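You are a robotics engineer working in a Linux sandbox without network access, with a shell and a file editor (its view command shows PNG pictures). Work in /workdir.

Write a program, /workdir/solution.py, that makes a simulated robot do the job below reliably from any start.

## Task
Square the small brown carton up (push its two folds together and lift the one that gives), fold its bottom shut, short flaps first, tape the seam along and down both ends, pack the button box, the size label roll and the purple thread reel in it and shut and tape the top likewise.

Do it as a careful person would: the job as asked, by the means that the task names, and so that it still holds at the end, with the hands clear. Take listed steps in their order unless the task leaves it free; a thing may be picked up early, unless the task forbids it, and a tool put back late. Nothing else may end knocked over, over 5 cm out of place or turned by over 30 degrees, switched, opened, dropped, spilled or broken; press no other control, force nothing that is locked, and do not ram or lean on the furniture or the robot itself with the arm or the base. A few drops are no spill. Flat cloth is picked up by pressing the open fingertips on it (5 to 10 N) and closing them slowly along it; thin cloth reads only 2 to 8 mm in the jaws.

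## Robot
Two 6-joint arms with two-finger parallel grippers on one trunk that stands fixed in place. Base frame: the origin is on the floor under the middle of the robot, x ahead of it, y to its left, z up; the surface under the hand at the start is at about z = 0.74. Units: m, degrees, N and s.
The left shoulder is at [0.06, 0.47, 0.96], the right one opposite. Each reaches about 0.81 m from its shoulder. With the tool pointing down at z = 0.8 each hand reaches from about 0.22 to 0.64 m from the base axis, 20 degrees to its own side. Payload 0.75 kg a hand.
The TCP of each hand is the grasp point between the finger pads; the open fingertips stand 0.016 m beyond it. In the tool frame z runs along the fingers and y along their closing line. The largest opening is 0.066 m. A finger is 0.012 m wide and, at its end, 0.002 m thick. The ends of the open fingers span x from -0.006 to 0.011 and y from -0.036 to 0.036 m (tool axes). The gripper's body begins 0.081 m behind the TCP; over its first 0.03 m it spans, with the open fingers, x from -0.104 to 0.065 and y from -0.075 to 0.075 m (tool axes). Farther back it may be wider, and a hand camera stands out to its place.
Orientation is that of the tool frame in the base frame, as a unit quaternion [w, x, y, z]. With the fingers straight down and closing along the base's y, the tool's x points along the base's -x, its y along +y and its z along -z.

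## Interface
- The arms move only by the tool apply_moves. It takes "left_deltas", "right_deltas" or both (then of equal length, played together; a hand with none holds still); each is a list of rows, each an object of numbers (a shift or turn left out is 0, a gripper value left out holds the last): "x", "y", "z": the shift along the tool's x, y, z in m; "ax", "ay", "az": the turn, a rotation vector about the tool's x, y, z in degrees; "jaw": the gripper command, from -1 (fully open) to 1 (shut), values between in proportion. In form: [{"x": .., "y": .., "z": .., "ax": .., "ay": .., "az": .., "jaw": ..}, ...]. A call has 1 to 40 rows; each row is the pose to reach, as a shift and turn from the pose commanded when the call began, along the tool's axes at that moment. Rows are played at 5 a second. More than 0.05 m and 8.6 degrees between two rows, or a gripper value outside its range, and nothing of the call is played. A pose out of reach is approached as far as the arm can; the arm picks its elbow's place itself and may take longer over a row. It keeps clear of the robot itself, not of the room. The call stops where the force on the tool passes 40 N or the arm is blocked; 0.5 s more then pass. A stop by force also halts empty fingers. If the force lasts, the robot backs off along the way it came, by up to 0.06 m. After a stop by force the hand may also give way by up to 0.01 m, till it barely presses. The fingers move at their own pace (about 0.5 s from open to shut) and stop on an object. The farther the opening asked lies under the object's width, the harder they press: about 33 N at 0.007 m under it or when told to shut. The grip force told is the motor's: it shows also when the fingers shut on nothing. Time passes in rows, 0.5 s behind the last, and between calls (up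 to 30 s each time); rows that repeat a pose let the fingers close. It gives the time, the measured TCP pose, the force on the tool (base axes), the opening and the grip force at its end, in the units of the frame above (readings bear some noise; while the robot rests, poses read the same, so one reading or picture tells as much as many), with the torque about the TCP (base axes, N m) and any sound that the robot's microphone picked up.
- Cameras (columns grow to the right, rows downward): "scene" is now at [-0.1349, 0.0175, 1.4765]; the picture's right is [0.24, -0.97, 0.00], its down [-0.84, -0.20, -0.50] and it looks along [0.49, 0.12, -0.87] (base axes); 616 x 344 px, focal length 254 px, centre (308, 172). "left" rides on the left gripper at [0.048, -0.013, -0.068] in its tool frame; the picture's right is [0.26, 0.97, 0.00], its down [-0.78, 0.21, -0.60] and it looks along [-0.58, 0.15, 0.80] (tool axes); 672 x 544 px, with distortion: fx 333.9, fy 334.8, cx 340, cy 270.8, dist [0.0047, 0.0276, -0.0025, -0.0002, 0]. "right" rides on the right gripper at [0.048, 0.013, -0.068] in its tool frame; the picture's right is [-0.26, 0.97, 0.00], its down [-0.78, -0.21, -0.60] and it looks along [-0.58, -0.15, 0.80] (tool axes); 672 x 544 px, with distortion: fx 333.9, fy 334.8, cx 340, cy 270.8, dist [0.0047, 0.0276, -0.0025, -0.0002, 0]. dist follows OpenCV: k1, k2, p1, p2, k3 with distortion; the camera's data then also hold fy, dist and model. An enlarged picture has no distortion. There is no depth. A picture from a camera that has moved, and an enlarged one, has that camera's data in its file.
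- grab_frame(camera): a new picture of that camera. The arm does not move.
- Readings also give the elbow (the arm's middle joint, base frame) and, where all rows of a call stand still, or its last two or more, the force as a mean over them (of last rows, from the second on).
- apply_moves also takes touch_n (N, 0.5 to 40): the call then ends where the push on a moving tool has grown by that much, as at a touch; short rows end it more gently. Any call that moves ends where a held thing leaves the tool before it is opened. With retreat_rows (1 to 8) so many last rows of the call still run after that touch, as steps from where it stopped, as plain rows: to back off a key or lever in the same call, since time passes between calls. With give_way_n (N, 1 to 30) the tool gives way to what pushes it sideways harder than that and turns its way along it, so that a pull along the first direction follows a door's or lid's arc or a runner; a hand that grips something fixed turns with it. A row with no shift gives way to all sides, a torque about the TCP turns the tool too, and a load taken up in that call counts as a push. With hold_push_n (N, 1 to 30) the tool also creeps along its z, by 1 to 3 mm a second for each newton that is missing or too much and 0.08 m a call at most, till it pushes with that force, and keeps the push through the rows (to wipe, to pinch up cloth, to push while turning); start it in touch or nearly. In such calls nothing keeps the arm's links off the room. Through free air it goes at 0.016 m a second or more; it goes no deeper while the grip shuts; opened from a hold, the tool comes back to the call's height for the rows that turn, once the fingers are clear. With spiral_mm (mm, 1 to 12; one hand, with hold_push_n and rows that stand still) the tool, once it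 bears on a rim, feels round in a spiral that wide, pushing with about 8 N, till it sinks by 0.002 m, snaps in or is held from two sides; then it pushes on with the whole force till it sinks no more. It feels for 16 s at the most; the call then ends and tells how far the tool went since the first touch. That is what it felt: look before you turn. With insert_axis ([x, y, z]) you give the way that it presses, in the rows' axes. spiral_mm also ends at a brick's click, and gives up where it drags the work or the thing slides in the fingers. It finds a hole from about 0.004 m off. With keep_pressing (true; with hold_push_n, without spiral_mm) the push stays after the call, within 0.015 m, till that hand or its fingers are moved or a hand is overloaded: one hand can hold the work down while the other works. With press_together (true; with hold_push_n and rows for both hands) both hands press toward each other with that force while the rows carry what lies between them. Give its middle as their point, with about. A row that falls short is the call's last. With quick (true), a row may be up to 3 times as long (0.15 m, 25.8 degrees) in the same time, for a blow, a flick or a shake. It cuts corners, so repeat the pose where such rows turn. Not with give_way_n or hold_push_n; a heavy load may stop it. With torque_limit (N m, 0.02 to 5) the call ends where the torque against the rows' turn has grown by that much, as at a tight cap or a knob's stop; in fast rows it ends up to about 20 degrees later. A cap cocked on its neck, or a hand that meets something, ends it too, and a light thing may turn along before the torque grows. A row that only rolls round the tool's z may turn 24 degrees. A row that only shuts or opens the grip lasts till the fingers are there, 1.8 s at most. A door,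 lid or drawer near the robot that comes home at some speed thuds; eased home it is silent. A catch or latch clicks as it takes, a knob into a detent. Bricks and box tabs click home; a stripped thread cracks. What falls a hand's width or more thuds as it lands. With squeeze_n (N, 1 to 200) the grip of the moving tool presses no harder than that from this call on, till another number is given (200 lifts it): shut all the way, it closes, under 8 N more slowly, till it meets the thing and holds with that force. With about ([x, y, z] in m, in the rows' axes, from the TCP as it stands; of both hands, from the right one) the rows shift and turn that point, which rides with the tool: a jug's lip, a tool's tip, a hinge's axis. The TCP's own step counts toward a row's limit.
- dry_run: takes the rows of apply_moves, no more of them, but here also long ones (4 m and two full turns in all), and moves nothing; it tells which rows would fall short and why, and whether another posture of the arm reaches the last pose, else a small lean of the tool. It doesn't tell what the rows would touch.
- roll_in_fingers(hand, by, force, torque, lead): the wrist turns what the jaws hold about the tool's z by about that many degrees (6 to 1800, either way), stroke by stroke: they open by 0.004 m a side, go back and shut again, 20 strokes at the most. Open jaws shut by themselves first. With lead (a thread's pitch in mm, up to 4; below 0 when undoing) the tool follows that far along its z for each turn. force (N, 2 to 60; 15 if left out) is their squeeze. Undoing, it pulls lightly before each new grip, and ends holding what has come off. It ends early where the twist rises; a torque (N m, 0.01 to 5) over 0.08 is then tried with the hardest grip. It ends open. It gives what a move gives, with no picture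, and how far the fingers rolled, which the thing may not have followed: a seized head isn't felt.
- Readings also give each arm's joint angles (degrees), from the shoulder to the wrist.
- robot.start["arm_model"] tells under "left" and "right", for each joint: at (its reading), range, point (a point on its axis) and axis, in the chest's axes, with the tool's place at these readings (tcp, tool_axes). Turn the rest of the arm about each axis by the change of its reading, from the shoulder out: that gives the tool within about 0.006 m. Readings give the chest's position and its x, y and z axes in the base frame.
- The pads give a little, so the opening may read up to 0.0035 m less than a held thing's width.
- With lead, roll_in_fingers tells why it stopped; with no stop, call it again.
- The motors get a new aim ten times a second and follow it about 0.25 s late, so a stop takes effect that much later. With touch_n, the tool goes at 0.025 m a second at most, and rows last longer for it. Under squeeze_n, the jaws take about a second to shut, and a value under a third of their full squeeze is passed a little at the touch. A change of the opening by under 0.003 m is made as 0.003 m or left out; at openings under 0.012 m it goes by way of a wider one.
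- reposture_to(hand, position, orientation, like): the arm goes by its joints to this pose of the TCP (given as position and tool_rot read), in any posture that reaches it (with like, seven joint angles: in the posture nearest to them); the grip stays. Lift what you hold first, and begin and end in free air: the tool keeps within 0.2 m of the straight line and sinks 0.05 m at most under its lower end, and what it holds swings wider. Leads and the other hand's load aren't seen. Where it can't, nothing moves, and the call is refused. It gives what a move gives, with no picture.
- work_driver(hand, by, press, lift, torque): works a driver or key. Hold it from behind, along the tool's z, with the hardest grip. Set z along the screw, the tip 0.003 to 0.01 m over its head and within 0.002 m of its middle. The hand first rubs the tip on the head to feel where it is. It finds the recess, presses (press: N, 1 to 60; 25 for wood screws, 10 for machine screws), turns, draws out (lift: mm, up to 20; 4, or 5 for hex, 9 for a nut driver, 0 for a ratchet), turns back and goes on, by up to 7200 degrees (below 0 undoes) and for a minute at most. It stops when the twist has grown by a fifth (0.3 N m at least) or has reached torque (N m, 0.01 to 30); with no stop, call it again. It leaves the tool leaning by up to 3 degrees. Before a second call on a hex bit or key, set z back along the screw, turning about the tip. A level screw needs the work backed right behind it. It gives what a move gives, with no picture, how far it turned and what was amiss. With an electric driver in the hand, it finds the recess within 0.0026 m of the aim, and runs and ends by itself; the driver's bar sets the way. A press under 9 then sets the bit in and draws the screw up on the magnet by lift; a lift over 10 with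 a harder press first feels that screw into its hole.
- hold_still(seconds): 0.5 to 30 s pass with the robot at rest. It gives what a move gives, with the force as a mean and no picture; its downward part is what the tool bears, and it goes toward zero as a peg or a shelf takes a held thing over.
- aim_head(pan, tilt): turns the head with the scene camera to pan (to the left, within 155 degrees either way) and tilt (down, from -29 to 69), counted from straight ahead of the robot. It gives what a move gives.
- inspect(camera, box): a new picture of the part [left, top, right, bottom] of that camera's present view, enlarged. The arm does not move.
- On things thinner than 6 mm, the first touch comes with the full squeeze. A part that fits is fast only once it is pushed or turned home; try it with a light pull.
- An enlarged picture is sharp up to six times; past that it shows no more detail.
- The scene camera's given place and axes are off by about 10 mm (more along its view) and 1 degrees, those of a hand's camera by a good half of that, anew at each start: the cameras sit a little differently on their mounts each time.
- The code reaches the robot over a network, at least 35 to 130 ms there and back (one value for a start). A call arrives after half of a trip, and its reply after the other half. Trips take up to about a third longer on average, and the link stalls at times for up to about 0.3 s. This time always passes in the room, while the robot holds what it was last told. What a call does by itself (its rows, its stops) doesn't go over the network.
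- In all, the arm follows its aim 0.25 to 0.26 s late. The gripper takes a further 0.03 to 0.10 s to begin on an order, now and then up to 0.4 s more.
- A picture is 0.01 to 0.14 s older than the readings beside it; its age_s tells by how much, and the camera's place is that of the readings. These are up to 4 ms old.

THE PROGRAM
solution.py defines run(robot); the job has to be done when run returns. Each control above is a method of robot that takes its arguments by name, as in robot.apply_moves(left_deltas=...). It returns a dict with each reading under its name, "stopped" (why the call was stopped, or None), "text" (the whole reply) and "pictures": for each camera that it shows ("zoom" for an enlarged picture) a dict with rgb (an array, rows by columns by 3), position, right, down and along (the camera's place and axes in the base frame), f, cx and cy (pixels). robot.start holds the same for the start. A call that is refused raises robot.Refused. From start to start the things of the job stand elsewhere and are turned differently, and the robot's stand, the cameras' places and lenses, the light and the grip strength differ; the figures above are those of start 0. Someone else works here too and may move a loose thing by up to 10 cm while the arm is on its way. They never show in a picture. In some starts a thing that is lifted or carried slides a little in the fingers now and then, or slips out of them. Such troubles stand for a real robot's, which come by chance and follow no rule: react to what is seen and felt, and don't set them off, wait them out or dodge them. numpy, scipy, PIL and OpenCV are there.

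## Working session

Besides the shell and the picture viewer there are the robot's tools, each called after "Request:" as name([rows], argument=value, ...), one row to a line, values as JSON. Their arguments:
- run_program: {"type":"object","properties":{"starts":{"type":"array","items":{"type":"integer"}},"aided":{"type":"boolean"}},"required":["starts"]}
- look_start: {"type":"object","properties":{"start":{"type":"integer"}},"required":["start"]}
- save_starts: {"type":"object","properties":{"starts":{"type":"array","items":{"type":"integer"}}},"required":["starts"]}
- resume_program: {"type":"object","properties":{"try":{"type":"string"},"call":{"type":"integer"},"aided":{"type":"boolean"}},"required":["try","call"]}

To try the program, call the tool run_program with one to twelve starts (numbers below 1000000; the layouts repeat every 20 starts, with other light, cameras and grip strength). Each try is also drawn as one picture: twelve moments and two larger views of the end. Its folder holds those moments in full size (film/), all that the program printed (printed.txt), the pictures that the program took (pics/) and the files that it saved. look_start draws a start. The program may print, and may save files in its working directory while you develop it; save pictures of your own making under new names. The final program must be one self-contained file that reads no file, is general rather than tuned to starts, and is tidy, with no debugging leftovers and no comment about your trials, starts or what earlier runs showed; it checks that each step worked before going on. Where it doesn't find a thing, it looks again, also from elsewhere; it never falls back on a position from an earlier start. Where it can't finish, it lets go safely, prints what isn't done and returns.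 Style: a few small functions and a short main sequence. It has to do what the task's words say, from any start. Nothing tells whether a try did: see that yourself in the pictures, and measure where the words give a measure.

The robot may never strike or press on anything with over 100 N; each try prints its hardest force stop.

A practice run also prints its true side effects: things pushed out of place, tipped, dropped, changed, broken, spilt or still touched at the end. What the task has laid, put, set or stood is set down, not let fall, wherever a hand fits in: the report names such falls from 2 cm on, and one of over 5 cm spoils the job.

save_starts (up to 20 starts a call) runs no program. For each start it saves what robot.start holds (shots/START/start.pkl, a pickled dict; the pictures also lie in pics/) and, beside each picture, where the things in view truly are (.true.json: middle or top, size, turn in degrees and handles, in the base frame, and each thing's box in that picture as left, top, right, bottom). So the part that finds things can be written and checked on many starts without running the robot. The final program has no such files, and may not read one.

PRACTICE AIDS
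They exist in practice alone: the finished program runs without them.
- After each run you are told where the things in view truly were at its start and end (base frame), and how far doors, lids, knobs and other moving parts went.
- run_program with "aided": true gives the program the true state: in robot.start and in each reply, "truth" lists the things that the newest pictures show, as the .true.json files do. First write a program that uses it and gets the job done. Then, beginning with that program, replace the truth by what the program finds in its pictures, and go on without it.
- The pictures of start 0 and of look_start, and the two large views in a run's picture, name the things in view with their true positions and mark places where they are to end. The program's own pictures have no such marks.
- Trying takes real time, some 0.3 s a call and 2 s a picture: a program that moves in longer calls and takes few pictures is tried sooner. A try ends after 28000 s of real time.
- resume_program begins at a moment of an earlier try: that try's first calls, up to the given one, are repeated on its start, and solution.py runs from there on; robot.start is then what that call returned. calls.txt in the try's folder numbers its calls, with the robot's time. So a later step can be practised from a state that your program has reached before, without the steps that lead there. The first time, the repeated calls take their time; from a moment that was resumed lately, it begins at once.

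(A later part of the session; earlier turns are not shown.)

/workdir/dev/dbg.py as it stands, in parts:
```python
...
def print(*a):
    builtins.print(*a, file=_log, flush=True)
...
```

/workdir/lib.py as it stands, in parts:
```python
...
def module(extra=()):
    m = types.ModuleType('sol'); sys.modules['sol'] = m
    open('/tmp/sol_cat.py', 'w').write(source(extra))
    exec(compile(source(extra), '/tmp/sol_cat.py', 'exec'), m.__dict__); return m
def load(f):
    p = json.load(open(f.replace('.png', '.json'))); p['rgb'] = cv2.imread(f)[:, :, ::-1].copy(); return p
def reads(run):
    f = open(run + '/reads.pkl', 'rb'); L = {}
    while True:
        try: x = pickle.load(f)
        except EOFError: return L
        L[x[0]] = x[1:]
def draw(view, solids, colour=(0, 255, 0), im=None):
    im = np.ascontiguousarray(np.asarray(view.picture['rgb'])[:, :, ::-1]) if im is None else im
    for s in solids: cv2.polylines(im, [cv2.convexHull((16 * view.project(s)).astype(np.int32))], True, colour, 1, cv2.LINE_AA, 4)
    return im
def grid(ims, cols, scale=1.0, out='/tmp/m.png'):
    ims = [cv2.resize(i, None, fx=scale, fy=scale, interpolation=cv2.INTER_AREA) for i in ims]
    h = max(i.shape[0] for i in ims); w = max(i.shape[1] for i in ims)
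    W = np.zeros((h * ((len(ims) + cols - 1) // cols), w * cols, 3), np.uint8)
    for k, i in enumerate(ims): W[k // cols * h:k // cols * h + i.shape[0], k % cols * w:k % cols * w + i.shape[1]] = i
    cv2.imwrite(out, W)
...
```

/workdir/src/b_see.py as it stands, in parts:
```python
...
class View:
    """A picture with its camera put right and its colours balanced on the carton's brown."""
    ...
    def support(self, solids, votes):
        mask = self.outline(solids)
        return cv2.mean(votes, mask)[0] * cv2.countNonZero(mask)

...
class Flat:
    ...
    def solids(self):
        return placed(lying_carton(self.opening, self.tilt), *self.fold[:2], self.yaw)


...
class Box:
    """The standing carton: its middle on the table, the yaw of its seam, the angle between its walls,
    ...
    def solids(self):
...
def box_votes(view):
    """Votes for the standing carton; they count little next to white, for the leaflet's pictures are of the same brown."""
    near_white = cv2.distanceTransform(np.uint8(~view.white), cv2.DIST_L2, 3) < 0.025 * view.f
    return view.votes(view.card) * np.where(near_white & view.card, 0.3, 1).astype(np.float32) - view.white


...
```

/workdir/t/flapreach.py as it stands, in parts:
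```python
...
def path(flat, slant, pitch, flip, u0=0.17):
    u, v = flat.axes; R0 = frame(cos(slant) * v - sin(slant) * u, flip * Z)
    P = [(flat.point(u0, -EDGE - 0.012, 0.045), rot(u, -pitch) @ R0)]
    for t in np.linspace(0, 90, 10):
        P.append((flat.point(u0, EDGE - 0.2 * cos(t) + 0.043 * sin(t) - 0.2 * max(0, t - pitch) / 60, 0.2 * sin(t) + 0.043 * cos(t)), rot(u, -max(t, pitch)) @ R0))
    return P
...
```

```bash
cd /workdir && ls runs/112_start185 | head; ls runs/112_start185/pics | head -150 | tr '\n' ' '; grep -n "box\|STEP" runs/112_start185/log.txt | cut -c1-220 | sed -n 1,90p
```

```text
calls.txt
ck.txt
film
film.png
log.txt
pics
printed.txt
reads.pkl
solution.py
trace.txt
000_left.json 000_left.png 000_right.json 000_right.png 000_scene.json 000_scene.png 007_scene.json 007_scene.png 008_zoom.json 008_zoom.png 009_zoom.json 009_zoom.png 013_zoom.json 013_zoom.png 014_zoom.json 014_zoom.png 016_zoom.json 016_zoom.png 017_zoom.json 017_zoom.png 020_zoom.json 020_zoom.png 021_zoom.json 021_zoom.png 023_zoom.json 023_zoom.png 024_zoom.json 024_zoom.png 027_zoom.json 027_zoom.png 028_zoom.json 028_zoom.png 030_zoom.json 030_zoom.png 031_zoom.json 031_zoom.png 034_zoom.json 034_zoom.png 035_zoom.json 035_zoom.png 037_zoom.json 037_zoom.png 038_zoom.json 038_zoom.png 041_zoom.json 041_zoom.png 042_zoom.json 042_zoom.png 047_scene.json 047_scene.png 048_zoom.json 048_zoom.png 049_zoom.json 049_zoom.png 050_zoom.json 050_zoom.png 051_zoom.json 051_zoom.png 052_zoom.json 052_zoom.png 053_zoom.json 053_zoom.png 054_zoom.json 054_zoom.png 055_zoom.json 055_zoom.png 076_zoom.json 076_zoom.png 1022_zoom.json 1022_zoom.png 1038_zoom.json 1038_zoom.png 1039_zoom.json 1039_zoom.png 1048_zoom.json 1048_zoom.png 1056_zoom.json 1056_zoom.png 1057_zoom.json 1057_zoom.png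 1064_zoom.json 1064_zoom.png 1096_zoom.json 1096_zoom.png 110_zoom.json 110_zoom.png 1111_zoom.json 1111_zoom.png 1112_zoom.json 1112_zoom.png 1119_zoom.json 1119_zoom.png 1127_zoom.json 1127_zoom.png 1128_zoom.json 1128_zoom.png 1135_zoom.json 1135_zoom.png 1146_zoom.json 1146_zoom.png 1177_zoom.json 1177_zoom.png 118_zoom.json 118_zoom.png 135_zoom.json 135_zoom.png 136_zoom.json 136_zoom.png 159_zoom.json 159_zoom.png 160_zoom.json 160_zoom.png 173_zoom.json 173_zoom.png 185_zoom.json 185_zoom.png 186_zoom.json 186_zoom.png 209_zoom.json 209_zoom.png 235_zoom.json 235_zoom.png 248_zoom.json 248_zoom.png 249_zoom.json 249_zoom.png 262_zoom.json 262_zoom.png 277_zoom.json 277_zoom.png 278_zoom.json 278_zoom.png 279_zoom.json 279_zoom.png 288_zoom.json 288_zoom.png 297_zoom.json 297_zoom.png 298_zoom.json 298_zoom.png 304_zoom.json 304_zoom.png 316_zoom.json 316_zoom.png 326_zoom.json 326_zoom.png 364_zoom.json 364_zoom.png 378_zoom.json 378_zoom.png 9:    the button box (301 -1) 270 err (2 0)
24:    box #112 (378 -204) yaw -90.5 angle 23.2 flaps [0. 0.] err (0 -2) -1.5 true angle 23.6
27:    box #113 (378 -204) yaw -90.7 angle 23.7 flaps [0. 0.] err (1 -2) -1.7 true angle 23.6
28:    box #132 (361 -149) yaw -117.3 angle 94.8 flaps [0. 0.] err (-1 -1) 0.7 true angle 95.7
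31:    box #133 (361 -149) yaw -117.6 angle 94.8 flaps [0. 0.] err (0 -1) 0.4 true angle 95.7
32:    box #144 (338 -159) yaw -27.8 angle 89.1 flaps [0. 0.] err (0 -1) -0.8 true angle 88.8
33:    box #155 (350 -167) yaw -33.1 angle 87.4 flaps [0. 0.] err (0 -1) -1.1 true angle 86.9
34:    box #156 (350 -167) yaw -33.0 angle 87.5 flaps [0. 0.] err (0 -1) -1.0 true angle 86.9
35:    box #176 (342 -157) yaw -27.2 angle 87.5 flaps [0. 0.] err (-1 -1) -0.2 true angle 87.0
39:    box #199 (345 -166) yaw -23.5 angle 88.0 flaps [0. 0.] err (-3 -1) -0.5 true angle 87.0
40:    box #211 (354 -170) yaw -28.5 angle 87.9 flaps [0. 0.] err (-1 -1) -0.5 true angle 88.8
41:    box #212 (354 -170) yaw -28.3 angle 87.5 flaps [-2. -2.] err (-1 -1) -0.3 true angle 88.8
42:    box #223 (352 -174) yaw -27.6 angle 87.5 flaps [48. -1.] err (0 -1) -0.6 true angle 88.2
43:    box #236 (351 -167) yaw -27.9 angle 87.5 flaps [40. 40.] err (-1 -2) -0.9 true angle 87.1
47:    box #238 (351 -167) yaw -27.8 angle 87.5 flaps [40. 39.] err (-1 -2) -0.8 true angle 87.1
49:    box #256 (351 -167) yaw -27.9 angle 87.5 flaps [40. 41.] err (0 -2) -0.9 true angle 87.1
50:    box #262 (348 -172) yaw -28.0 angle 87.5 flaps [90 90] err (-2 0) -1.0 true angle 87.0
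52:    box #273 (348 -172) yaw -27.9 angle 87.5 flaps [90 90] err (-2 0) -0.9 true angle 87.0
54:    box #282 (348 -172) yaw -27.9 angle 87.5 flaps [90 90] err (-2 -1) -0.9 true angle 87.0
58:    box #331 (385 -190) yaw -27.9 angle 87.5 flaps [90 90] err (1 -2) -0.9 true angle 87.0
65:    box #334 (385 -189) yaw -28.0 angle 87.5 flaps [90 90] err (1 -1) -1.0 true angle 87.0
68:    box #350 (384 -189) yaw -136.0 angle 92.7 flaps [0. 0.] err (-3 -1) -1.0 true angle 87.0
69:    box #363 (338 -163) yaw -208.3 angle 92.8 flaps [0. 0.] err (-3 0) -0.3 true angle 87.0
70:    box #364 (338 -163) yaw -28.3 angle 92.5 flaps [0. 0.] err (-3 0) -0.3 true angle 87.0
71:    the button box (299 4) -88 err (1 0)
74:    box #381 (338 -162) yaw -28.4 angle 92.5 flaps [0. 0.] err (-3 0) -0.4 true angle 87.0
75:    box #391 (338 -163) yaw -28.3 angle 92.5 flaps [0. 0.] err (-3 0) -0.3 true angle 87.0
76:    the button box (299 4) -87 err (1 0)
78:    box #406 (338 -162) yaw -28.5 angle 92.5 flaps [0. 0.] err (-3 0) -0.5 true angle 87.0
79:    box #418 (338 -163) yaw -28.4 angle 92.5 flaps [0. 0.] err (-3 0) -0.4 true angle 87.0
80:    the button box (299 4) -87 err (1 0)
81:    box #433 (338 -163) yaw -28.3 angle 92.5 flaps [0. 0.] err (-3 0) -0.3 true angle 87.0
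84:    box #443 (338 -163) yaw -28.3 angle 92.4 flaps [0. 0.] err (-3 0) -0.3 true angle 87.0
85:    box #454 (347 -168) yaw -28.2 angle 93.6 flaps [0. 0.] err (-3 -1) -0.2 true angle 87.0
86:    box #455 (347 -168) yaw -28.3 angle 92.5 flaps [0. 0.] err (-3 -1) -0.3 true angle 87.0
88:    box #476 (341 -160) yaw -21.9 angle 92.5 flaps [0. 0.] err (-2 1) 0.1 true angle 87.0
92:    box #500 (343 -165) yaw -17.9 angle 92.7 flaps [0. 0.] err (-3 1) 0.1 true angle 87.0
93:    box #512 (354 -167) yaw -28.2 angle 92.7 flaps [0. 0.] err (-3 -1) -0.2 true angle 87.0
94:    box #513 (354 -168) yaw -28.4 angle 92.5 flaps [99. -2.] err (-3 -1) -0.4 true angle 87.0
95:    box #527 (353 -160) yaw -29.4 angle 92.5 flaps [135.  51.] err (-3 0) -0.4 true angle 87.0
99:    box #529 (353 -160) yaw -29.4 angle 92.5 flaps [122.  51.] err (-3 0) -0.4 true angle 87.0
101:    box #547 (353 -160) yaw -29.4 angle 92.5 flaps [128.  51.] err (-3 0) -0.4 true angle 87.0
102:    box #555 (355 -165) yaw -29.6 angle 92.5 flaps [90 90] err (-3 -1) -0.6 true angle 87.0
107:    box #598 (355 -165) yaw -29.5 angle 92.5 flaps [91. 99.] err (-3 0) -0.5 true angle 87.1
109:    box #613 (355 -165) yaw -29.4 angle 92.5 flaps [ 89. 105.] err (-3 0) -0.4 true angle 87.1
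110:    box #620 (359 -171) yaw -29.5 angle 92.5 flaps [90 90] err (-3 -1) -0.5 true angle 87.1
115:    box #665 (359 -172) yaw -29.7 angle 92.5 flaps [ 97. 107.] err (-3 -1) -0.7 true angle 87.2
117:    box #680 (359 -172) yaw -29.6 angle 92.5 flaps [ 93. 118.] err (-3 -1) -0.6 true angle 87.2
118:    box #687 (361 -177) yaw -29.8 angle 92.5 flaps [90 90] err (-4 -1) -0.8 true angle 87.2
124:    box #732 (362 -177) yaw -29.9 angle 92.5 flaps [100.  92.] err (-3 -1) -0.9 true angle 87.2
126:    box #747 (361 -177) yaw -29.8 angle 92.5 flaps [92. 98.] err (-4 -1) -0.8 true angle 87.2
127:    box #754 (365 -184) yaw -29.9 angle 92.5 flaps [90 90] err (-4 -1) 0.1 true angle 87.3
128:    box #766 (365 -184) yaw -30.1 angle 92.5 flaps [90 90] err (-3 0) -0.1 true angle 87.3
129:    box #778 (365 -185) yaw -29.9 angle 92.5 flaps [90 90] err (-3 -1) 0.1 true angle 87.4
133:    box #811 (372 -151) yaw -44.0 angle 92.5 flaps [104. 102.] err (-2 -1) -1.0 true angle 87.5
134:    box #822 (346 -164) yaw -32.0 angle 92.5 flaps [100. 108.] err (-3 -1) -1.0 true angle 87.5
136:    box #840 (345 -164) yaw -31.9 angle 92.5 flaps [ 89. 106.] err (-3 -1) -0.9 true angle 87.5
137:    box #846 (349 -172) yaw -32.1 angle 92.5 flaps [90 90] err (-3 -1) -0.1 true angle 87.5
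139:    box #857 (349 -173) yaw -32.0 angle 92.5 flaps [90 90] err (-3 -1) -0.0 true angle 87.6
144:    box #901 (349 -172) yaw -32.2 angle 92.5 flaps [96. 93.] err (-3 0) -0.2 true angle 87.6
146:    box #918 (349 -173) yaw -32.2 angle 92.5 flaps [ 94. 105.] err (-3 -1) -0.2 true angle 87.6
147:    box #925 (352 -178) yaw -32.2 angle 92.5 flaps [90 90] err (-3 0) -0.2 true angle 87.6
152:    box #972 (352 -178) yaw -32.4 angle 92.5 flaps [92. 96.] err (-3 0) -0.4 true angle 87.7
154:    box #989 (352 -178) yaw -32.4 angle 92.5 flaps [95. 99.] err (-3 0) -0.4 true angle 87.7
155:    box #996 (354 -183) yaw -32.4 angle 92.5 flaps [90 90] err (-4 0) -0.4 true angle 87.7
160:    box #1043 (355 -184) yaw -32.6 angle 92.5 flaps [ -1. 117.] err (-3 0) -0.6 true angle 87.8
162:    box #1059 (355 -184) yaw -32.5 angle 92.5 flaps [ -1. 133.] err (-3 0) -0.5 true angle 87.8
163:    box #1066 (358 -191) yaw -32.6 angle 92.5 flaps [90 90] err (-3 -1) -0.6 true angle 87.8
165:    box #1077 (358 -191) yaw -32.7 angle 92.5 flaps [90 90] err (-4 0) -0.7 true angle 87.9
```

```bash
cd /workdir && sed -n 88,104p runs/112_start185/log.txt | cut -c1-220; ls runs/112_start185/pics | grep zoom.png | sort -n | awk -F_ '$1>500 && $1<600' | tr '\n' ' '; cat lib.py | head -80; cat t/deck.py
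```

```text
    box #476 (341 -160) yaw -21.9 angle 92.5 flaps [0. 0.] err (-2 1) 0.1 true angle 87.0
  #492 STOP stopped in row 4 (right hand): the held thing left the tool; the commanded pose is now the measured one
     true (329 -231 790) yaw 162.0 tilt 90 z [0.742, 0.838];babof=89.7 batf=-1.4 baw=93.0 fbof=89.8 lbof=89.6 ltf=90.6 lw=87.0 rbof=90.0 rtf=87.2 rw=87.0
== 13 fold_long_flaps #499 t=1219
    box #500 (343 -165) yaw -17.9 angle 92.7 flaps [0. 0.] err (-3 1) 0.1 true angle 87.0
    box #512 (354 -167) yaw -28.2 angle 92.7 flaps [0. 0.] err (-3 -1) -0.2 true angle 87.0
    box #513 (354 -168) yaw -28.4 angle 92.5 flaps [99. -2.] err (-3 -1) -0.4 true angle 87.0
    box #527 (353 -160) yaw -29.4 angle 92.5 flaps [135.  51.] err (-3 0) -0.4 true angle 87.0
     true (327 -220 790) yaw 151.0 tilt 90 z [0.742, 0.838];babof=89.9 batf=53.1 baw=93.0 fbof=89.9 lbof=89.6 ltf=86.8 lw=87.0 rbof=90.0 rtf=88.6 rw=87.0
== 14 tape #527 t=1304
    the tape gun (345 -505) 6 err (-1 -3)
    box #529 (353 -160) yaw -29.4 angle 92.5 flaps [122.  51.] err (-3 0) -0.4 true angle 87.0
    GRIP True 13 -10
    box #547 (353 -160) yaw -29.4 angle 92.5 flaps [128.  51.] err (-3 0) -0.4 true angle 87.0
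    box #555 (355 -165) yaw -29.6 angle 92.5 flaps [90 90] err (-3 -1) -0.6 true angle 87.0
  #567 heard snap
    TAPE ran False
507_zoom.png 508_zoom.png 530_zoom.png 555_zoom.png 567_zoom.png 568_zoom.png 583_zoom.png 584_zoom.png 585_zoom.png 594_zoom.png """offline helpers: loads src/*.py as one module"""
import glob, json, pickle, numpy as np, cv2, types, sys
def source(extra=()):
    return '\n'.join(open(f).read() for f in sorted(glob.glob('/workdir/src/*.py')) + list(extra))
def module(extra=()):
    m = types.ModuleType('sol'); sys.modules['sol'] = m
    open('/tmp/sol_cat.py', 'w').write(source(extra))
    exec(compile(source(extra), '/tmp/sol_cat.py', 'exec'), m.__dict__); return m
def load(f):
    p = json.load(open(f.replace('.png', '.json'))); p['rgb'] = cv2.imread(f)[:, :, ::-1].copy(); return p
def reads(run):
    f = open(run + '/reads.pkl', 'rb'); L = {}
    while True:
        try: x = pickle.load(f)
        except EOFError: return L
        L[x[0]] = x[1:]
def draw(view, solids, colour=(0, 255, 0), im=None):
    im = np.ascontiguousarray(np.asarray(view.picture['rgb'])[:, :, ::-1]) if im is None else im
    for s in solids: cv2.polylines(im, [cv2.convexHull((16 * view.project(s)).astype(np.int32))], True, colour, 1, cv2.LINE_AA, 4)
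    return im
def grid(ims, cols, scale=1.0, out='/tmp/m.png'):
    ims = [cv2.resize(i, None, fx=scale, fy=scale, interpolation=cv2.INTER_AREA) for i in ims]
    h = max(i.shape[0] for i in ims); w = max(i.shape[1] for i in ims)
    W = np.zeros((h * ((len(ims) + cols - 1) // cols), w * cols, 3), np.uint8)
    for k, i in enumerate(ims): W[k // cols * h:k // cols * h + i.shape[0], k % cols * w:k % cols * w + i.shape[1]] = i
    cv2.imwrite(out, W)
np.set_printoptions(suppress=True, linewidth=200, precision=4)
import sys; sys.path.insert(0,'/workdir')
from lib import *
m=module(); run='/workdir/runs/108_start202'; R=reads(run); ims=[]
for n,f in ((405,454),(408,457),(411,460),(414,463)):
    r=R[n]; v=m.View(load(run+'/pics/%d_zoom.png'%f), r[3], r[4]); th=m.button_box()
    print(n, np.round(m.fit_parts(v,th.parts),3))
    im=np.array(v.picture['rgb']).copy(); im[v.deck]=im[v.deck]//2+[0,60,0]; cv2.imwrite('/tmp/d%d.png'%n,im[:,:,::-1])
```

```bash
cd /workdir && ls runs/112_start185/pics | grep zoom.png | sort -n | tr '\n' ' '; echo; grep -n "inspect" runs/112_start185/calls.txt | sed -n 1,200p | awk '{print $1,$2}' | tr '\n' ';' | cut -c1-1500; echo; cat dev/zdbg.py
```

```text
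008_zoom.png 009_zoom.png 013_zoom.png 014_zoom.png 016_zoom.png 017_zoom.png 020_zoom.png 021_zoom.png 023_zoom.png 024_zoom.png 027_zoom.png 028_zoom.png 030_zoom.png 031_zoom.png 034_zoom.png 035_zoom.png 037_zoom.png 038_zoom.png 041_zoom.png 042_zoom.png 048_zoom.png 049_zoom.png 050_zoom.png 051_zoom.png 052_zoom.png 053_zoom.png 054_zoom.png 055_zoom.png 076_zoom.png 110_zoom.png 118_zoom.png 135_zoom.png 136_zoom.png 159_zoom.png 160_zoom.png 173_zoom.png 185_zoom.png 186_zoom.png 209_zoom.png 235_zoom.png 248_zoom.png 249_zoom.png 262_zoom.png 277_zoom.png 278_zoom.png 279_zoom.png 288_zoom.png 297_zoom.png 298_zoom.png 304_zoom.png 316_zoom.png 326_zoom.png 364_zoom.png 378_zoom.png 379_zoom.png 380_zoom.png 381_zoom.png 398_zoom.png 412_zoom.png 413_zoom.png 414_zoom.png 415_zoom.png 416_zoom.png 424_zoom.png 431_zoom.png 441_zoom.png 442_zoom.png 443_zoom.png 449_zoom.png 457_zoom.png 469_zoom.png 470_zoom.png 479_zoom.png 485_zoom.png 495_zoom.png 507_zoom.png 508_zoom.png 530_zoom.png 555_zoom.png 567_zoom.png 568_zoom.png 583_zoom.png 584_zoom.png 585_zoom.png 594_zoom.png 603_zoom.png 604_zoom.png 612_zoom.png 641_zoom.png 655_zoom.png 656_zoom.png 663_zoom.png 671_zoom.png 672_zoom.png 679_zoom.png 710_zoom.png 724_zoom.png 725_zoom.png 732_zoom.png 740_zoom.png 741_zoom.png 748_zoom.png 778_zoom.png 793_zoom.png 794_zoom.png 800_zoom.png 809_zoom.png 810_zoom.png 817_zoom.png 829_zoom.png 841_zoom.png 860_zoom.png 874_zoom.png 875_zoom.png 886_zoom.png 895_zoom.png 904_zoom.png 905_zoom.png 911_zoom.png 922_zoom.png 952_zoom.png 966_zoom.png 967_zoom.png 975_zoom.png 983_zoom.png 984_zoom.png 992_zoom.png 1022_zoom.png 1038_zoom.png 1039_zoom.png 1048_zoom.png 1056_zoom.png 1057_zoom.png 1064_zoom.png 1096_zoom.png 1111_zoom.png 1112_zoom.png 1119_zoom.png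 1127_zoom.png 1128_zoom.png 1135_zoom.png 1146_zoom.png 1177_zoom.png 
7:7 9.1;8:8 9.3;11:11 17.5;12:12 17.6;14:14 19.8;15:15 19.9;17:17 22.6;18:18 22.7;20:20 25.3;21:21 25.4;23:23 28.0;24:24 28.1;26:26 30.4;27:27 30.4;29:29 33.5;30:30 33.6;32:32 37.8;33:33 37.9;35:35 39.7;36:36 39.8;41:41 48.6;42:42 48.7;43:43 49.7;44:44 50.6;45:45 50.8;46:46 51.5;47:47 51.9;48:48 52.0;64:64 80.7;92:92 118.8;98:98 137.1;112:112 170.1;113:113 170.6;132:132 240.1;133:133 240.6;144:144 268.0;155:155 294.2;156:156 294.8;176:176 365.9;199:199 438.7;211:211 469.4;212:212 470.0;223:223 518.9;236:236 572.3;237:237 573.1;238:238 574.0;247:247 593.5;255:255 618.1;256:256 618.2;262:262 633.3;273:273 655.0;282:282 674.9;318:318 766.5;331:331 805.5;332:332 805.9;333:333 806.0;334:334 806.9;350:350 857.2;363:363 888.2;364:364 888.9;365:365 889.3;366:366 889.5;367:367 889.7;375:375 903.7;381:381 917.9;391:391 938.8;392:392 939.3;393:393 939.5;399:399 951.3;406:406 972.4;418:418 1001.2;419:419 1001.6;427:427 1014.5;433:433 1027.5;443:443 1047.6;454:454 1073.5;455:455 1074.1;476:476 1145.3;500:500 1219.0;512:512 1248.5;513:513 1249.1;527:527 1303.6;528:528 1304.5;529:529 1305.4;538:538 1324.8;546:546 1349.7;547:547 1349.9;555:555 1367.0;583:583 1435.7;597:597 1475.8;598:598 1476.7;604:604 1493.6;612:612 1519.3;613:613 1519.4;620:620 1535.8;650:650 1606.2;664:664 1646.1;665:665 1646.9;671:671 1663.5;679:679 1688.8;680:680 1689.0;687:687 1705.2;716:716 1771.9;731:731 1812.4;732:732 1813.2;738:738 1830.2;746:746 1855.3;747:747 1855.4;754:754 1871.7;766:766 1893.8;778:778 1915.2;79


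# ================= debug layer
import builtins, pickle, base64, zlib, os, traceback, time
np.set_printoptions(suppress=True, linewidth=200, precision=3)
_log = open('log.txt', 'w'); _rd = open('reads.pkl', 'wb'); _T = {}; G = [None]
def log(*a): builtins.print(*a, file=_log, flush=True)
def mm(v): return '(' + ' '.join('%d' % round(1000 * x) for x in v) + ')'
_call = Rig.call
def _logged(self, name, **kw):
    try: r = _call(self, name, **kw)
    except self.robot.Refused as e:
        log('  REFUSED', name, str(e)[:200]); raise
    self.n = getattr(self, 'n', 0) + 1
    new = {t['name'].replace('small brown carton', 'c').strip(): t for t in (r.get('truth') or [])}; _T.update(new)
    pickle.dump((self.n, dict({k: v for k, v in r.items() if k not in ('pictures', 'arm_model')}, sent=(self.left.sent, self.right.sent)), dict(_T), name, self.camera_error, self.colour_gain, self.left.offsets.copy(), self.right.offsets.copy()), _rd); _rd.flush()
    if r.get('heard') and set(r['heard'].split(', ')) != {'rip'}: log('  #%d heard' % self.n, r['heard'])
    if r.get('stopped') and 'touch_n' not in kw: log('  #%d STOP' % self.n, str(r['stopped'])[:120])
    if 'out of reach' in r.get('text', ''): log('  #%d SHORT' % self.n, [l for l in r['text'].split('\n') if 'out of reach' in l][0][:200])
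    return r
Rig.call = _logged
def show(tag, *arms):
    rig = G[0]; s = '#%d %s' % (rig.n, tag)
    for a in arms:
        s += ' |%s %s e%s F%s w%.1f' % (a.name[0].upper(), mm(a.where()), mm(a.where() - a.p), mm(np.array(a.reading('ft_force')) / 1000), 1000 * a.reading('width'))
    log(s)
def tr():
    c = _T.get('c')
    if not c: return
    s = 'true %s yaw %s tilt %s z %s;' % (mm(c['centre']), c['yaw'], c['tilt'], c['foot_top_z'])
    s += ' '.join('%s=%s' % (''.join(w[0] if w not in ('back', 'bottom') else w[:2] for w in k.split()[1:]), v['now']) for k, v in sorted(_T.items()) if 'now' in v and k.startswith('c ') and abs(v['now']) > 0.5)
    log('    ', s)
def true_box():
    c = np.array(_T['c']['centre']); b = np.array(_T['c back wall']['centre'])
    return (c + b) / 2, _T['c']['yaw'], _T['c left wall']['now']
def snap(point=None, half=0.28):
    rig = G[0]; c = rig.carton
    rig.look(point if point is not None else (c.point(0.16, 0, 0.04) if isinstance(c, Flat) else c.point(0)), half); tr()
def checkpoint(rig, k):
    d = {key: v for key, v in vars(rig).items() if key not in ('robot', 'last', 'left', 'right')}
    d['scene'] = dict(rig.scene, rgb=np.zeros((344, 616, 3), np.uint8))
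    def plain(v):
        if isinstance(v, list): return [plain(x) for x in v]
        return ('@', type(v).__name__, {a: plain(b) for a, b in vars(v).items()}) if hasattr(v, '__dataclass_fields__') else v
    arms = [{key: v for key, v in vars(a).items() if key != 'rig'} for a in (rig.left, rig.right)]
    blob = base64.b64encode(zlib.compress(pickle.dumps(({key: plain(v) for key, v in d.items()}, arms, dict(_T))))).decode()
    with open('ck.txt', 'a') as f: f.write('%s %d %s\n' % (k, rig.n, blob))
def begin(robot):
    robot.start.setdefault('pictures', {}).setdefault('scene', None)
    rig = G[0] = Rig(robot); rig.n = 0
    if 'RESUME' not in globals(): return rig, 0
    d, arms, T = pickle.loads(zlib.decompress(base64.b64decode(RESUME[1]))); _T.update(T)
    def rich(v):
        if isinstance(v, list): return [rich(x) for x in v]
        if isinstance(v, tuple) and len(v) == 3 and isinstance(v[0], str) and v[0] == '@':
            o = object.__new__(globals()[v[1]]); vars(o).update({a: rich(b) for a, b in v[2].items()}); return o
        return v
    vars(rig).update({k: rich(v) for k, v in d.items()})
    for a, s in zip((rig.left, rig.right), arms): vars(a).update(s)
    return rig, RESUME[0]
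def run_steps(robot, steps):
    rig, first = begin(robot)
    try:
        for k, step in enumerate(steps):
            if k < first: continue
            checkpoint(rig, k); log('== %d %s #%d t=%.0f' % (k, step.__name__, rig.n, rig.last['clock']))
            step(rig); tr()
        checkpoint(rig, len(steps)); log('== end #%d t=%.0f' % (rig.n, rig.last['clock']))
    except Exception:
        e = sys.exc_info(); log('FAILED', repr(e[1]), ' < '.join('%s:%d' % (f.name, f.lineno) for f in traceback.extract_tb(e[2])[::-1][:5])); tr()
    rig.wait(0.5)
def watch(name, after):
    f = globals()[name]
    def g(*a, **k):
        r = f(*a, **k); after(r, *a, **k); return r
    g.__name__ = name; globals()[name] = g
def _flat(r, *a, **k):
    if 'c' in _T: log('    Flat', mm(r.point(0.095)[:2]), 'yaw %.1f' % r.yaw, 'err', mm((r.point(0.095) - _T['c']['centre'])[:2]), '%.1f' % (r.yaw - _T['c']['yaw']))
watch('see_flat', _flat)
watch('fit_calibration', lambda r, rig, *a: log('    cal', r.count(rig.left), r.count(rig.right), mm(rig.camera_error[:3]), np.degrees(rig.camera_error[3:]).round(1), 'L', rig.left.offsets.round(1), 'R', rig.right.offsets.round(1)) if a[1] < 0.02 else 0)
_N = {'the thread reel': 'purple thread reel', 'the label roll': 'size label roll', 'the button box': 'button box', 'the tape gun': 'red tape gun'}
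def _thing(r, rig, th):
    t = _T.get(_N[th.name])
    log('    %s %s %.0f' % (th.name, mm(th.middle[:2]), th.yaw), 'err ' + mm((th.middle - (t['handles'][0] if 'handles' in t else t['centre']))[:2]) if t else '')
watch('locate', _thing)
import sys
_tf = open('trace.txt', 'w')
def truth_line():
    c = _T.get('c')
    if not c: return ''
    s = '%s y%.0f t%.0f z%s ' % (mm(c['centre']), c['yaw'], c['tilt'], mm(c['foot_top_z']))
    return s + ' '.join('%s=%.0f' % (''.join(w[0] if w not in ('back', 'bottom') else w[:2] for w in k.split()[1:]), v['now']) for k, v in sorted(_T.items()) if 'now' in v and k.startswith('c ') and abs(v['now']) > 2 and 'back wall' not in k and 'right wall' not in k)
_call2 = Rig.call
def _traced(self, name, **kw):
    r = _call2(self, name, **kw)
    f = sys._getframe(1); names = []
    while f and f.f_code.co_name != 'run_steps':
        if f.f_code.co_name not in ('g', '<lambda>', '<genexpr>', '<listcomp>', 'move', 'follow', 'shift'): names.append('%s%d' % (f.f_code.co_name[:9], f.f_lineno) if len(names) else f.f_code.co_name[:9] + str(f.f_lineno))
        f = f.f_back
    s = '#%d t%.0f %s' % (self.n, self.last['clock'], '<'.join(names[:2]))
    for a in (self.left, self.right):
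        if a.name + '_deltas' in kw: s += ' |%s %s e%s F%s w%.0f' % (a.name[0].upper(), mm(a.where()), mm(a.where() - a.p), mm(np.array(a.reading('ft_force')) / 1000), 1000 * a.reading('width'))
    g = [t for t in (r.get('truth') or []) if t['name'] == 'red tape gun']
    if g and len(self.right.hull) > len(HAND_HULL) and 'right_deltas' in kw and 'c back wall' in _T and g[0]['centre'][2] > 0.85:
        g = g[0]; m, yaw, _ = true_box(); m[2] = _T['c']['foot_top_z'][1]; grip = getattr(self, 'grip', None) or GUN_GRIP
        if isinstance(self.carton, Box): m[2] = self.carton.rim
        loc = lambda P: mm((P - m) @ rot(Z, wrap(yaw + 33, 180) - 33)); Gm = self.right.measured()[1] @ grip[1].T
        h = np.array(g['handles'][0]); e = unit(np.array(g['centre']) - h); w = unit(Gm[:, 2] - e * (e @ Gm[:, 2])); A = cos(10.9) * e - sin(10.9) * np.cross(w, e)
        s += ' ROLLER est%s true%s' % (loc(self.right.where(in_hand(ROLLER, grip))), loc(h + 0.2345 * A - 0.031 * np.cross(w, A)))
    t = truth_line()
    if t != getattr(_traced, 'old', ''): s += ' || ' + t; _traced.old = t
    if r.get('heard'): s += ' HEARD ' + str(r['heard'])
    if r.get('stopped'): s += ' STOP ' + ('touch' if 'touch_n' in kw else str(r['stopped'])[:90])
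    builtins.print(s, file=_tf, flush=True)
    return r
Rig.call = _traced
def _box(r, *a, **k):
    if 'c back wall' in _T:
        c, yaw, ang = true_box()
        log('    box #%d' % G[0].n, mm(r.middle[:2]), 'yaw %.1f angle %.1f flaps %s' % (r.yaw, r.angle, np.round(r.long_flaps)), 'err', mm((r.middle - c)[:2]), '%.1f' % wrap(r.yaw - yaw, 180), 'true angle', ang)
watch('see_box', _box)
watch('see_lifted', lambda r, *a: (log('    opened %.0f tilt %.0f' % (r.opening, r.tilt), truth_line()), _flat(r)))
watch('see_grip', lambda r, rig: log('    GRIP', r, '%.0f %.0f' % (1000 * (rig.grip[0] - GUN_GRIP[0])[0], turn_between(np.eye(3), rig.grip[1] @ GUN_GRIP[1].T)[1])))
watch('hold_down', lambda r, *a: r or log('    HOLD failed'))
watch('drag', lambda r, *a: log('    drag'))
Dropped.__init__ = lambda self, why: (log('  #%d DROPPED' % G[0].n, why), Exception.__init__(self, why))[1]
watch('has_moved', lambda r, rig, th: r and log('    MOVED', th.name))
watch('tape_shows', lambda r, *a: log('    TAPE shows', r))
watch('tape_seam', lambda r, *a: log('    TAPE ran', r))
watch('roll', lambda r, rig, *pl, **k: builtins.print('#%d ROLLER at%s cmd%s' % (rig.n, mm(r), mm(pl[-1][:2])), file=_tf, flush=True))
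watch('crease', lambda r, *a: r or log('    CREASE failed'))
```

```bash
cd /workdir && cat > t/flap185.py <<'EOF'
import sys; sys.path.insert(0,'/workdir')
from lib import *
m=module(); run='/workdir/runs/112_start185'; R=reads(run); ims=[]
for n,f,mid,yaw,fl in ((513,568,(.354,-.168),-28.4,(99,-2)),(527,583,(.353,-.160),-29.4,(135,51))):
    r=R[n]; v=m.View(load(run+'/pics/%d_zoom.png'%f), r[3], r[4])
    votes=m.box_votes(v)
    b=m.Box(np.array([*mid,m.TABLE]),yaw,92.5,m.RIM_ON_BOTTOM,fl,(90,90))
    print([int(v.support(m.replace(b,long_flaps=(a,fl[1])).solids(),votes)) for a in range(-20,140,10)])
    ims.append(np.array(v.picture['rgb'])[:,:,::-1].copy())
    ims.append(draw(v,m.replace(b,long_flaps=(0,fl[1])).solids()))
grid(ims,2)
EOF
python3 t/flap185.py
```

```text
[12517, 13493, 14028, 13801, 13624, 13499, 13453, 13483, 13579, 13724, 13882, 14042, 14042, 14042, 14042, 14042]
[12786, 13683, 14065, 13784, 13610, 13513, 13487, 13489, 13586, 13719, 13901, 14053, 14053, 14053, 14053, 14053]
```

View /tmp/m.png

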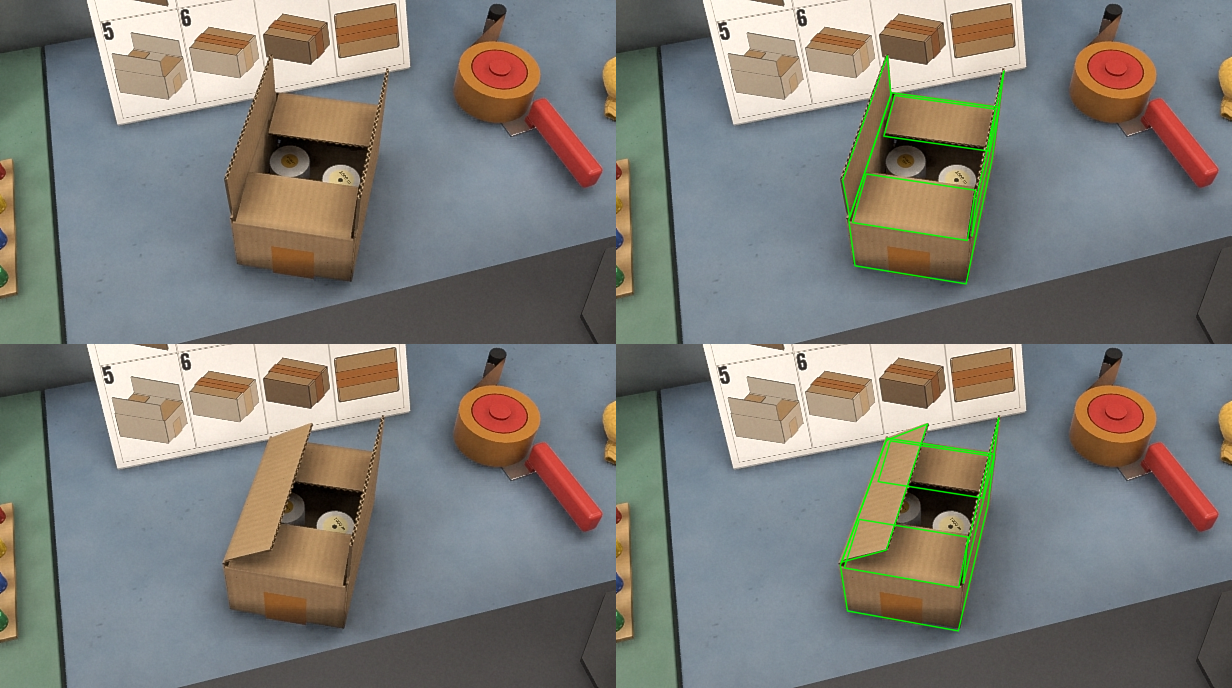

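```bash
cd /workdir && cat runs/112_start185/pics/568_zoom.json | head -c 600; echo; cat t/ident4.py | head -40; ls runs | awk -F_ '{print $1}' | sort -n | uniq -c | tail -25 | tr '\n' ' '; nproc
```

```text
{"position": [-0.1254, -0.0218, 1.4877], "right": [-0.2585, -0.966, 0.0], "down": [-0.7604, 0.2035, -0.6167], "along": [0.5958, -0.1594, -0.7872], "f": 722.1, "cx": 301.6, "cy": 164.0, "age_s": 0.106}
"""true and false scores of each thing in all locate pictures"""
import sys; sys.path.insert(0,'/workdir')
from lib import *
import os
from multiprocessing import Pool
m=module()
N={'the thread reel': 'purple thread reel', 'the label roll': 'size label roll', 'the button box': 'button box', 'the tape gun': 'red tape gun'}
src=open('/tmp/sol_cat.py').read(); a=src.index('def fit_parts'); b=src.index('def find_thing')
body=src[a:b]; k=body.index('    return max(((agreement'); g=dict(vars(m))
def ring(view,solids):
    i=view.outline(solids); return 1-view.table[cv2.dilate(i,np.ones((13,13)))>i].mean()
g['ring']=ring
exec(body[:k]+'    return [(agreement(k), *k, ring(view, placed(solids, *k))) for k in fits if stands_out(view, placed(solids, *k))]\n',g); cands=g['fit_parts']
def job(run):
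    R=reads(run); T=open(run+'/trace.txt').read().split('\n')
    looks=[(int(l.split()[0][1:]),l.split()[2]) for l in T if ' look' in l]
    files=sorted(glob.glob(run+'/pics/*_zoom.png'), key=lambda f:int(os.path.basename(f).split('_')[0]))[-len(looks):]
    L=[(n,f) for (n,w),f in zip(looks,files) if n>30 and ('locate' in w or 'look_clos' in w or 'overview' in w)][:10]
    out=[]
    for n,f in L:
        if n>100: continue
        r=R[n]; view=m.View(load(f), r[3], r[4]); truth=R[n][1]
        for th in (m.tape_gun(), m.button_box(), m.reel(), m.label_roll()):
            t=truth.get(N[th.name])
            if not t: continue
            c=np.array(t['handles'][0] if 'handles' in t else t['centre'])
            C=cands(view, th.parts)
            inside=view.holds(c+m.cuboid((-.07,.07),(-.07,.07),(0,)))
            good=max([k[0] for k in C if np.hypot(*(np.array(k[1:3])-c[:2]))<0.03],default=0) if inside else None
            bad=max([k for k in C if np.hypot(*(np.array(k[1:3])-c[:2]))>0.06],default=(0,0,0))
            out.append((th.name,good,bad,os.path.basename(run),n,max([k[4] for k in C if np.hypot(*(np.array(k[1:3])-c[:2]))<0.015 and k[0]>0.45],default=0),min([k[4] for k in C if np.hypot(*(np.array(k[1:3])-c[:2]))>0.06 and k[0]>0.3],default=1)))
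    return out
runs=[r for pre in sys.argv[1:] for r in sorted(glob.glob('/workdir/runs/%s*'%pre)) if os.path.exists(r+'/trace.txt')]
with Pool(4) as p: O=sum(p.map(job,runs),[])
for name in N:
    G=sorted((round(o[1],2),o[3][:3]+o[3][9:],o[4]) for o in O if o[0]==name and o[1] is not None); B=sorted(((round(o[2][0],2),int(o[2][1]*1000),int(o[2][2]*1000),o[3][:3]+o[3][9:],o[4]) for o in O if o[0]==name),reverse=True)
    f=lambda L:' '.join('/'.join(map(str,x)) for x in L)
    print(name,len(G),'median',G[len(G)//2][0],'low',f(G[:4]),'\n   false',f(B[:4]))
    print('   ring true max',np.round(sorted(o[5] for o in O if o[0]==name)[-4:],2),'false min',np.round(sorted(o[6] for o in O if o[0]==name)[:4],2))
      1 088       6 089       1 090       6 091       8 092       1 093      12 094       1 095       1 096      12 097      12 098      10 099       1 100       1 101       1 102       1 103       1 104       1 105      10 106       4 107       6 108       1 109      10 110       4 111      12 112 2
```

```bash
cd /workdir && for d in runs/10[0-9]_* runs/11[0-9]_*; do [ -f $d/log.txt ] && awk -v d=$d '/^== /{s=$2} (s==7||s==13)&&/flaps/{match($0,/flaps \[[^]]*\]/); printf "%s", substr($0,RSTART+6,RLENGTH-6)} END{print ""}' $d/log.txt | sed 's/\[0\. 0\.\]//g; s/\. / /g; s/\.\]/]/g; s/  */ /g' | sed "s|^|${d#runs/} |"; done | awk 'NF>1' | cut -c1-150
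```

```text
107_start202 [-2 1][50 0][40 54][-2 1][49 1][40 53]
107_start204 [-1 -2][51 -2][44 52][-1 -1][51 -1][44 52]
107_start206 [-1 1][49 0][44 52][-1 1][49 1][41 52]
107_start226 [ 0 -1][50 -1][43 52][ 1 -0][52 1][40 51]
108_start111 [-1 -1][51 -2][43 52][-1 2][50 1][44 52]
108_start202 [-2 1][52 1][42 57]
108_start206 [-0 -1][51 -1][43 51][-0 1][50 2][44 50]
108_start54 [-3 -0][49 -1][39 50][-2 2][48 3][42 52]
108_start58 [-1 -1][53 -0][40 40][-1 1][53 1][45 52]
108_start93 [-1 -1][50 -0][41 49][-1 -0][50 -0][45 52]
110_start150 [-1 -1][54 -1][41 52][-0 -0][49 1][42 52]
110_start151 [-1 -2][49 -2][39 53][ 2 -0][55 1][47 51]
110_start152 [-1 -2][51 -1][46 51][-1 1][50 1][44 52]
110_start154 [-2 -1][50 -1][40 52][-1 2][51 2][40 50]
110_start155 [-2 -2][47 -0][45 49][-0 -1][52 -1][42 50]
110_start156 [-2 0][49 0][44 45][-2 2][50 2][43 52]
110_start157 [ 1 -0][47 0][42 52][ 2 -1][50 1][40 51]
110_start158 [ 1 -1][50 -1][40 45][-0 0][50 0][41 51]
110_start159 [-1 -2][49 -1][39 52][-0 1][48 1][43 52]
112_start180 [-1 0][52 0][39 59][ 1 -2][50 -1][41 52]
112_start181 [-2 1][49 0][43 49][ 0 -1][55 0][44 51]
112_start182 [-2 0][50 1][39 52][-1 -0][48 1][41 53]
112_start183 [-1 0][49 -1][43 40][-0 -1][52 0][46 52]
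112_start184 [-1 -2][48 -1][44 51][ 0 -0][51 1][46 51]
112_start185 [-2 -2][48 -1][40 40][99 -2][135 51]
112_start186 [-3 0][47 0][45 52][ 1 -1][50 -0][43 51]
112_start187 [ 1 -0][49 0][46 54][-27 -1][49 -2][39 51]
112_start188 [-0 -1][49 -2][45 43][-0 1][50 1][41 51]
112_start189 [-1 -1][49 -1][43 52][ 2 -2][52 -2][41 50]
112_start192 [-1 -1][48 -1][38 52][-1 1][49 1][42 51]
112_start193 [-1 1][50 -0][47 51][-1 0][50 0][42 51]
```

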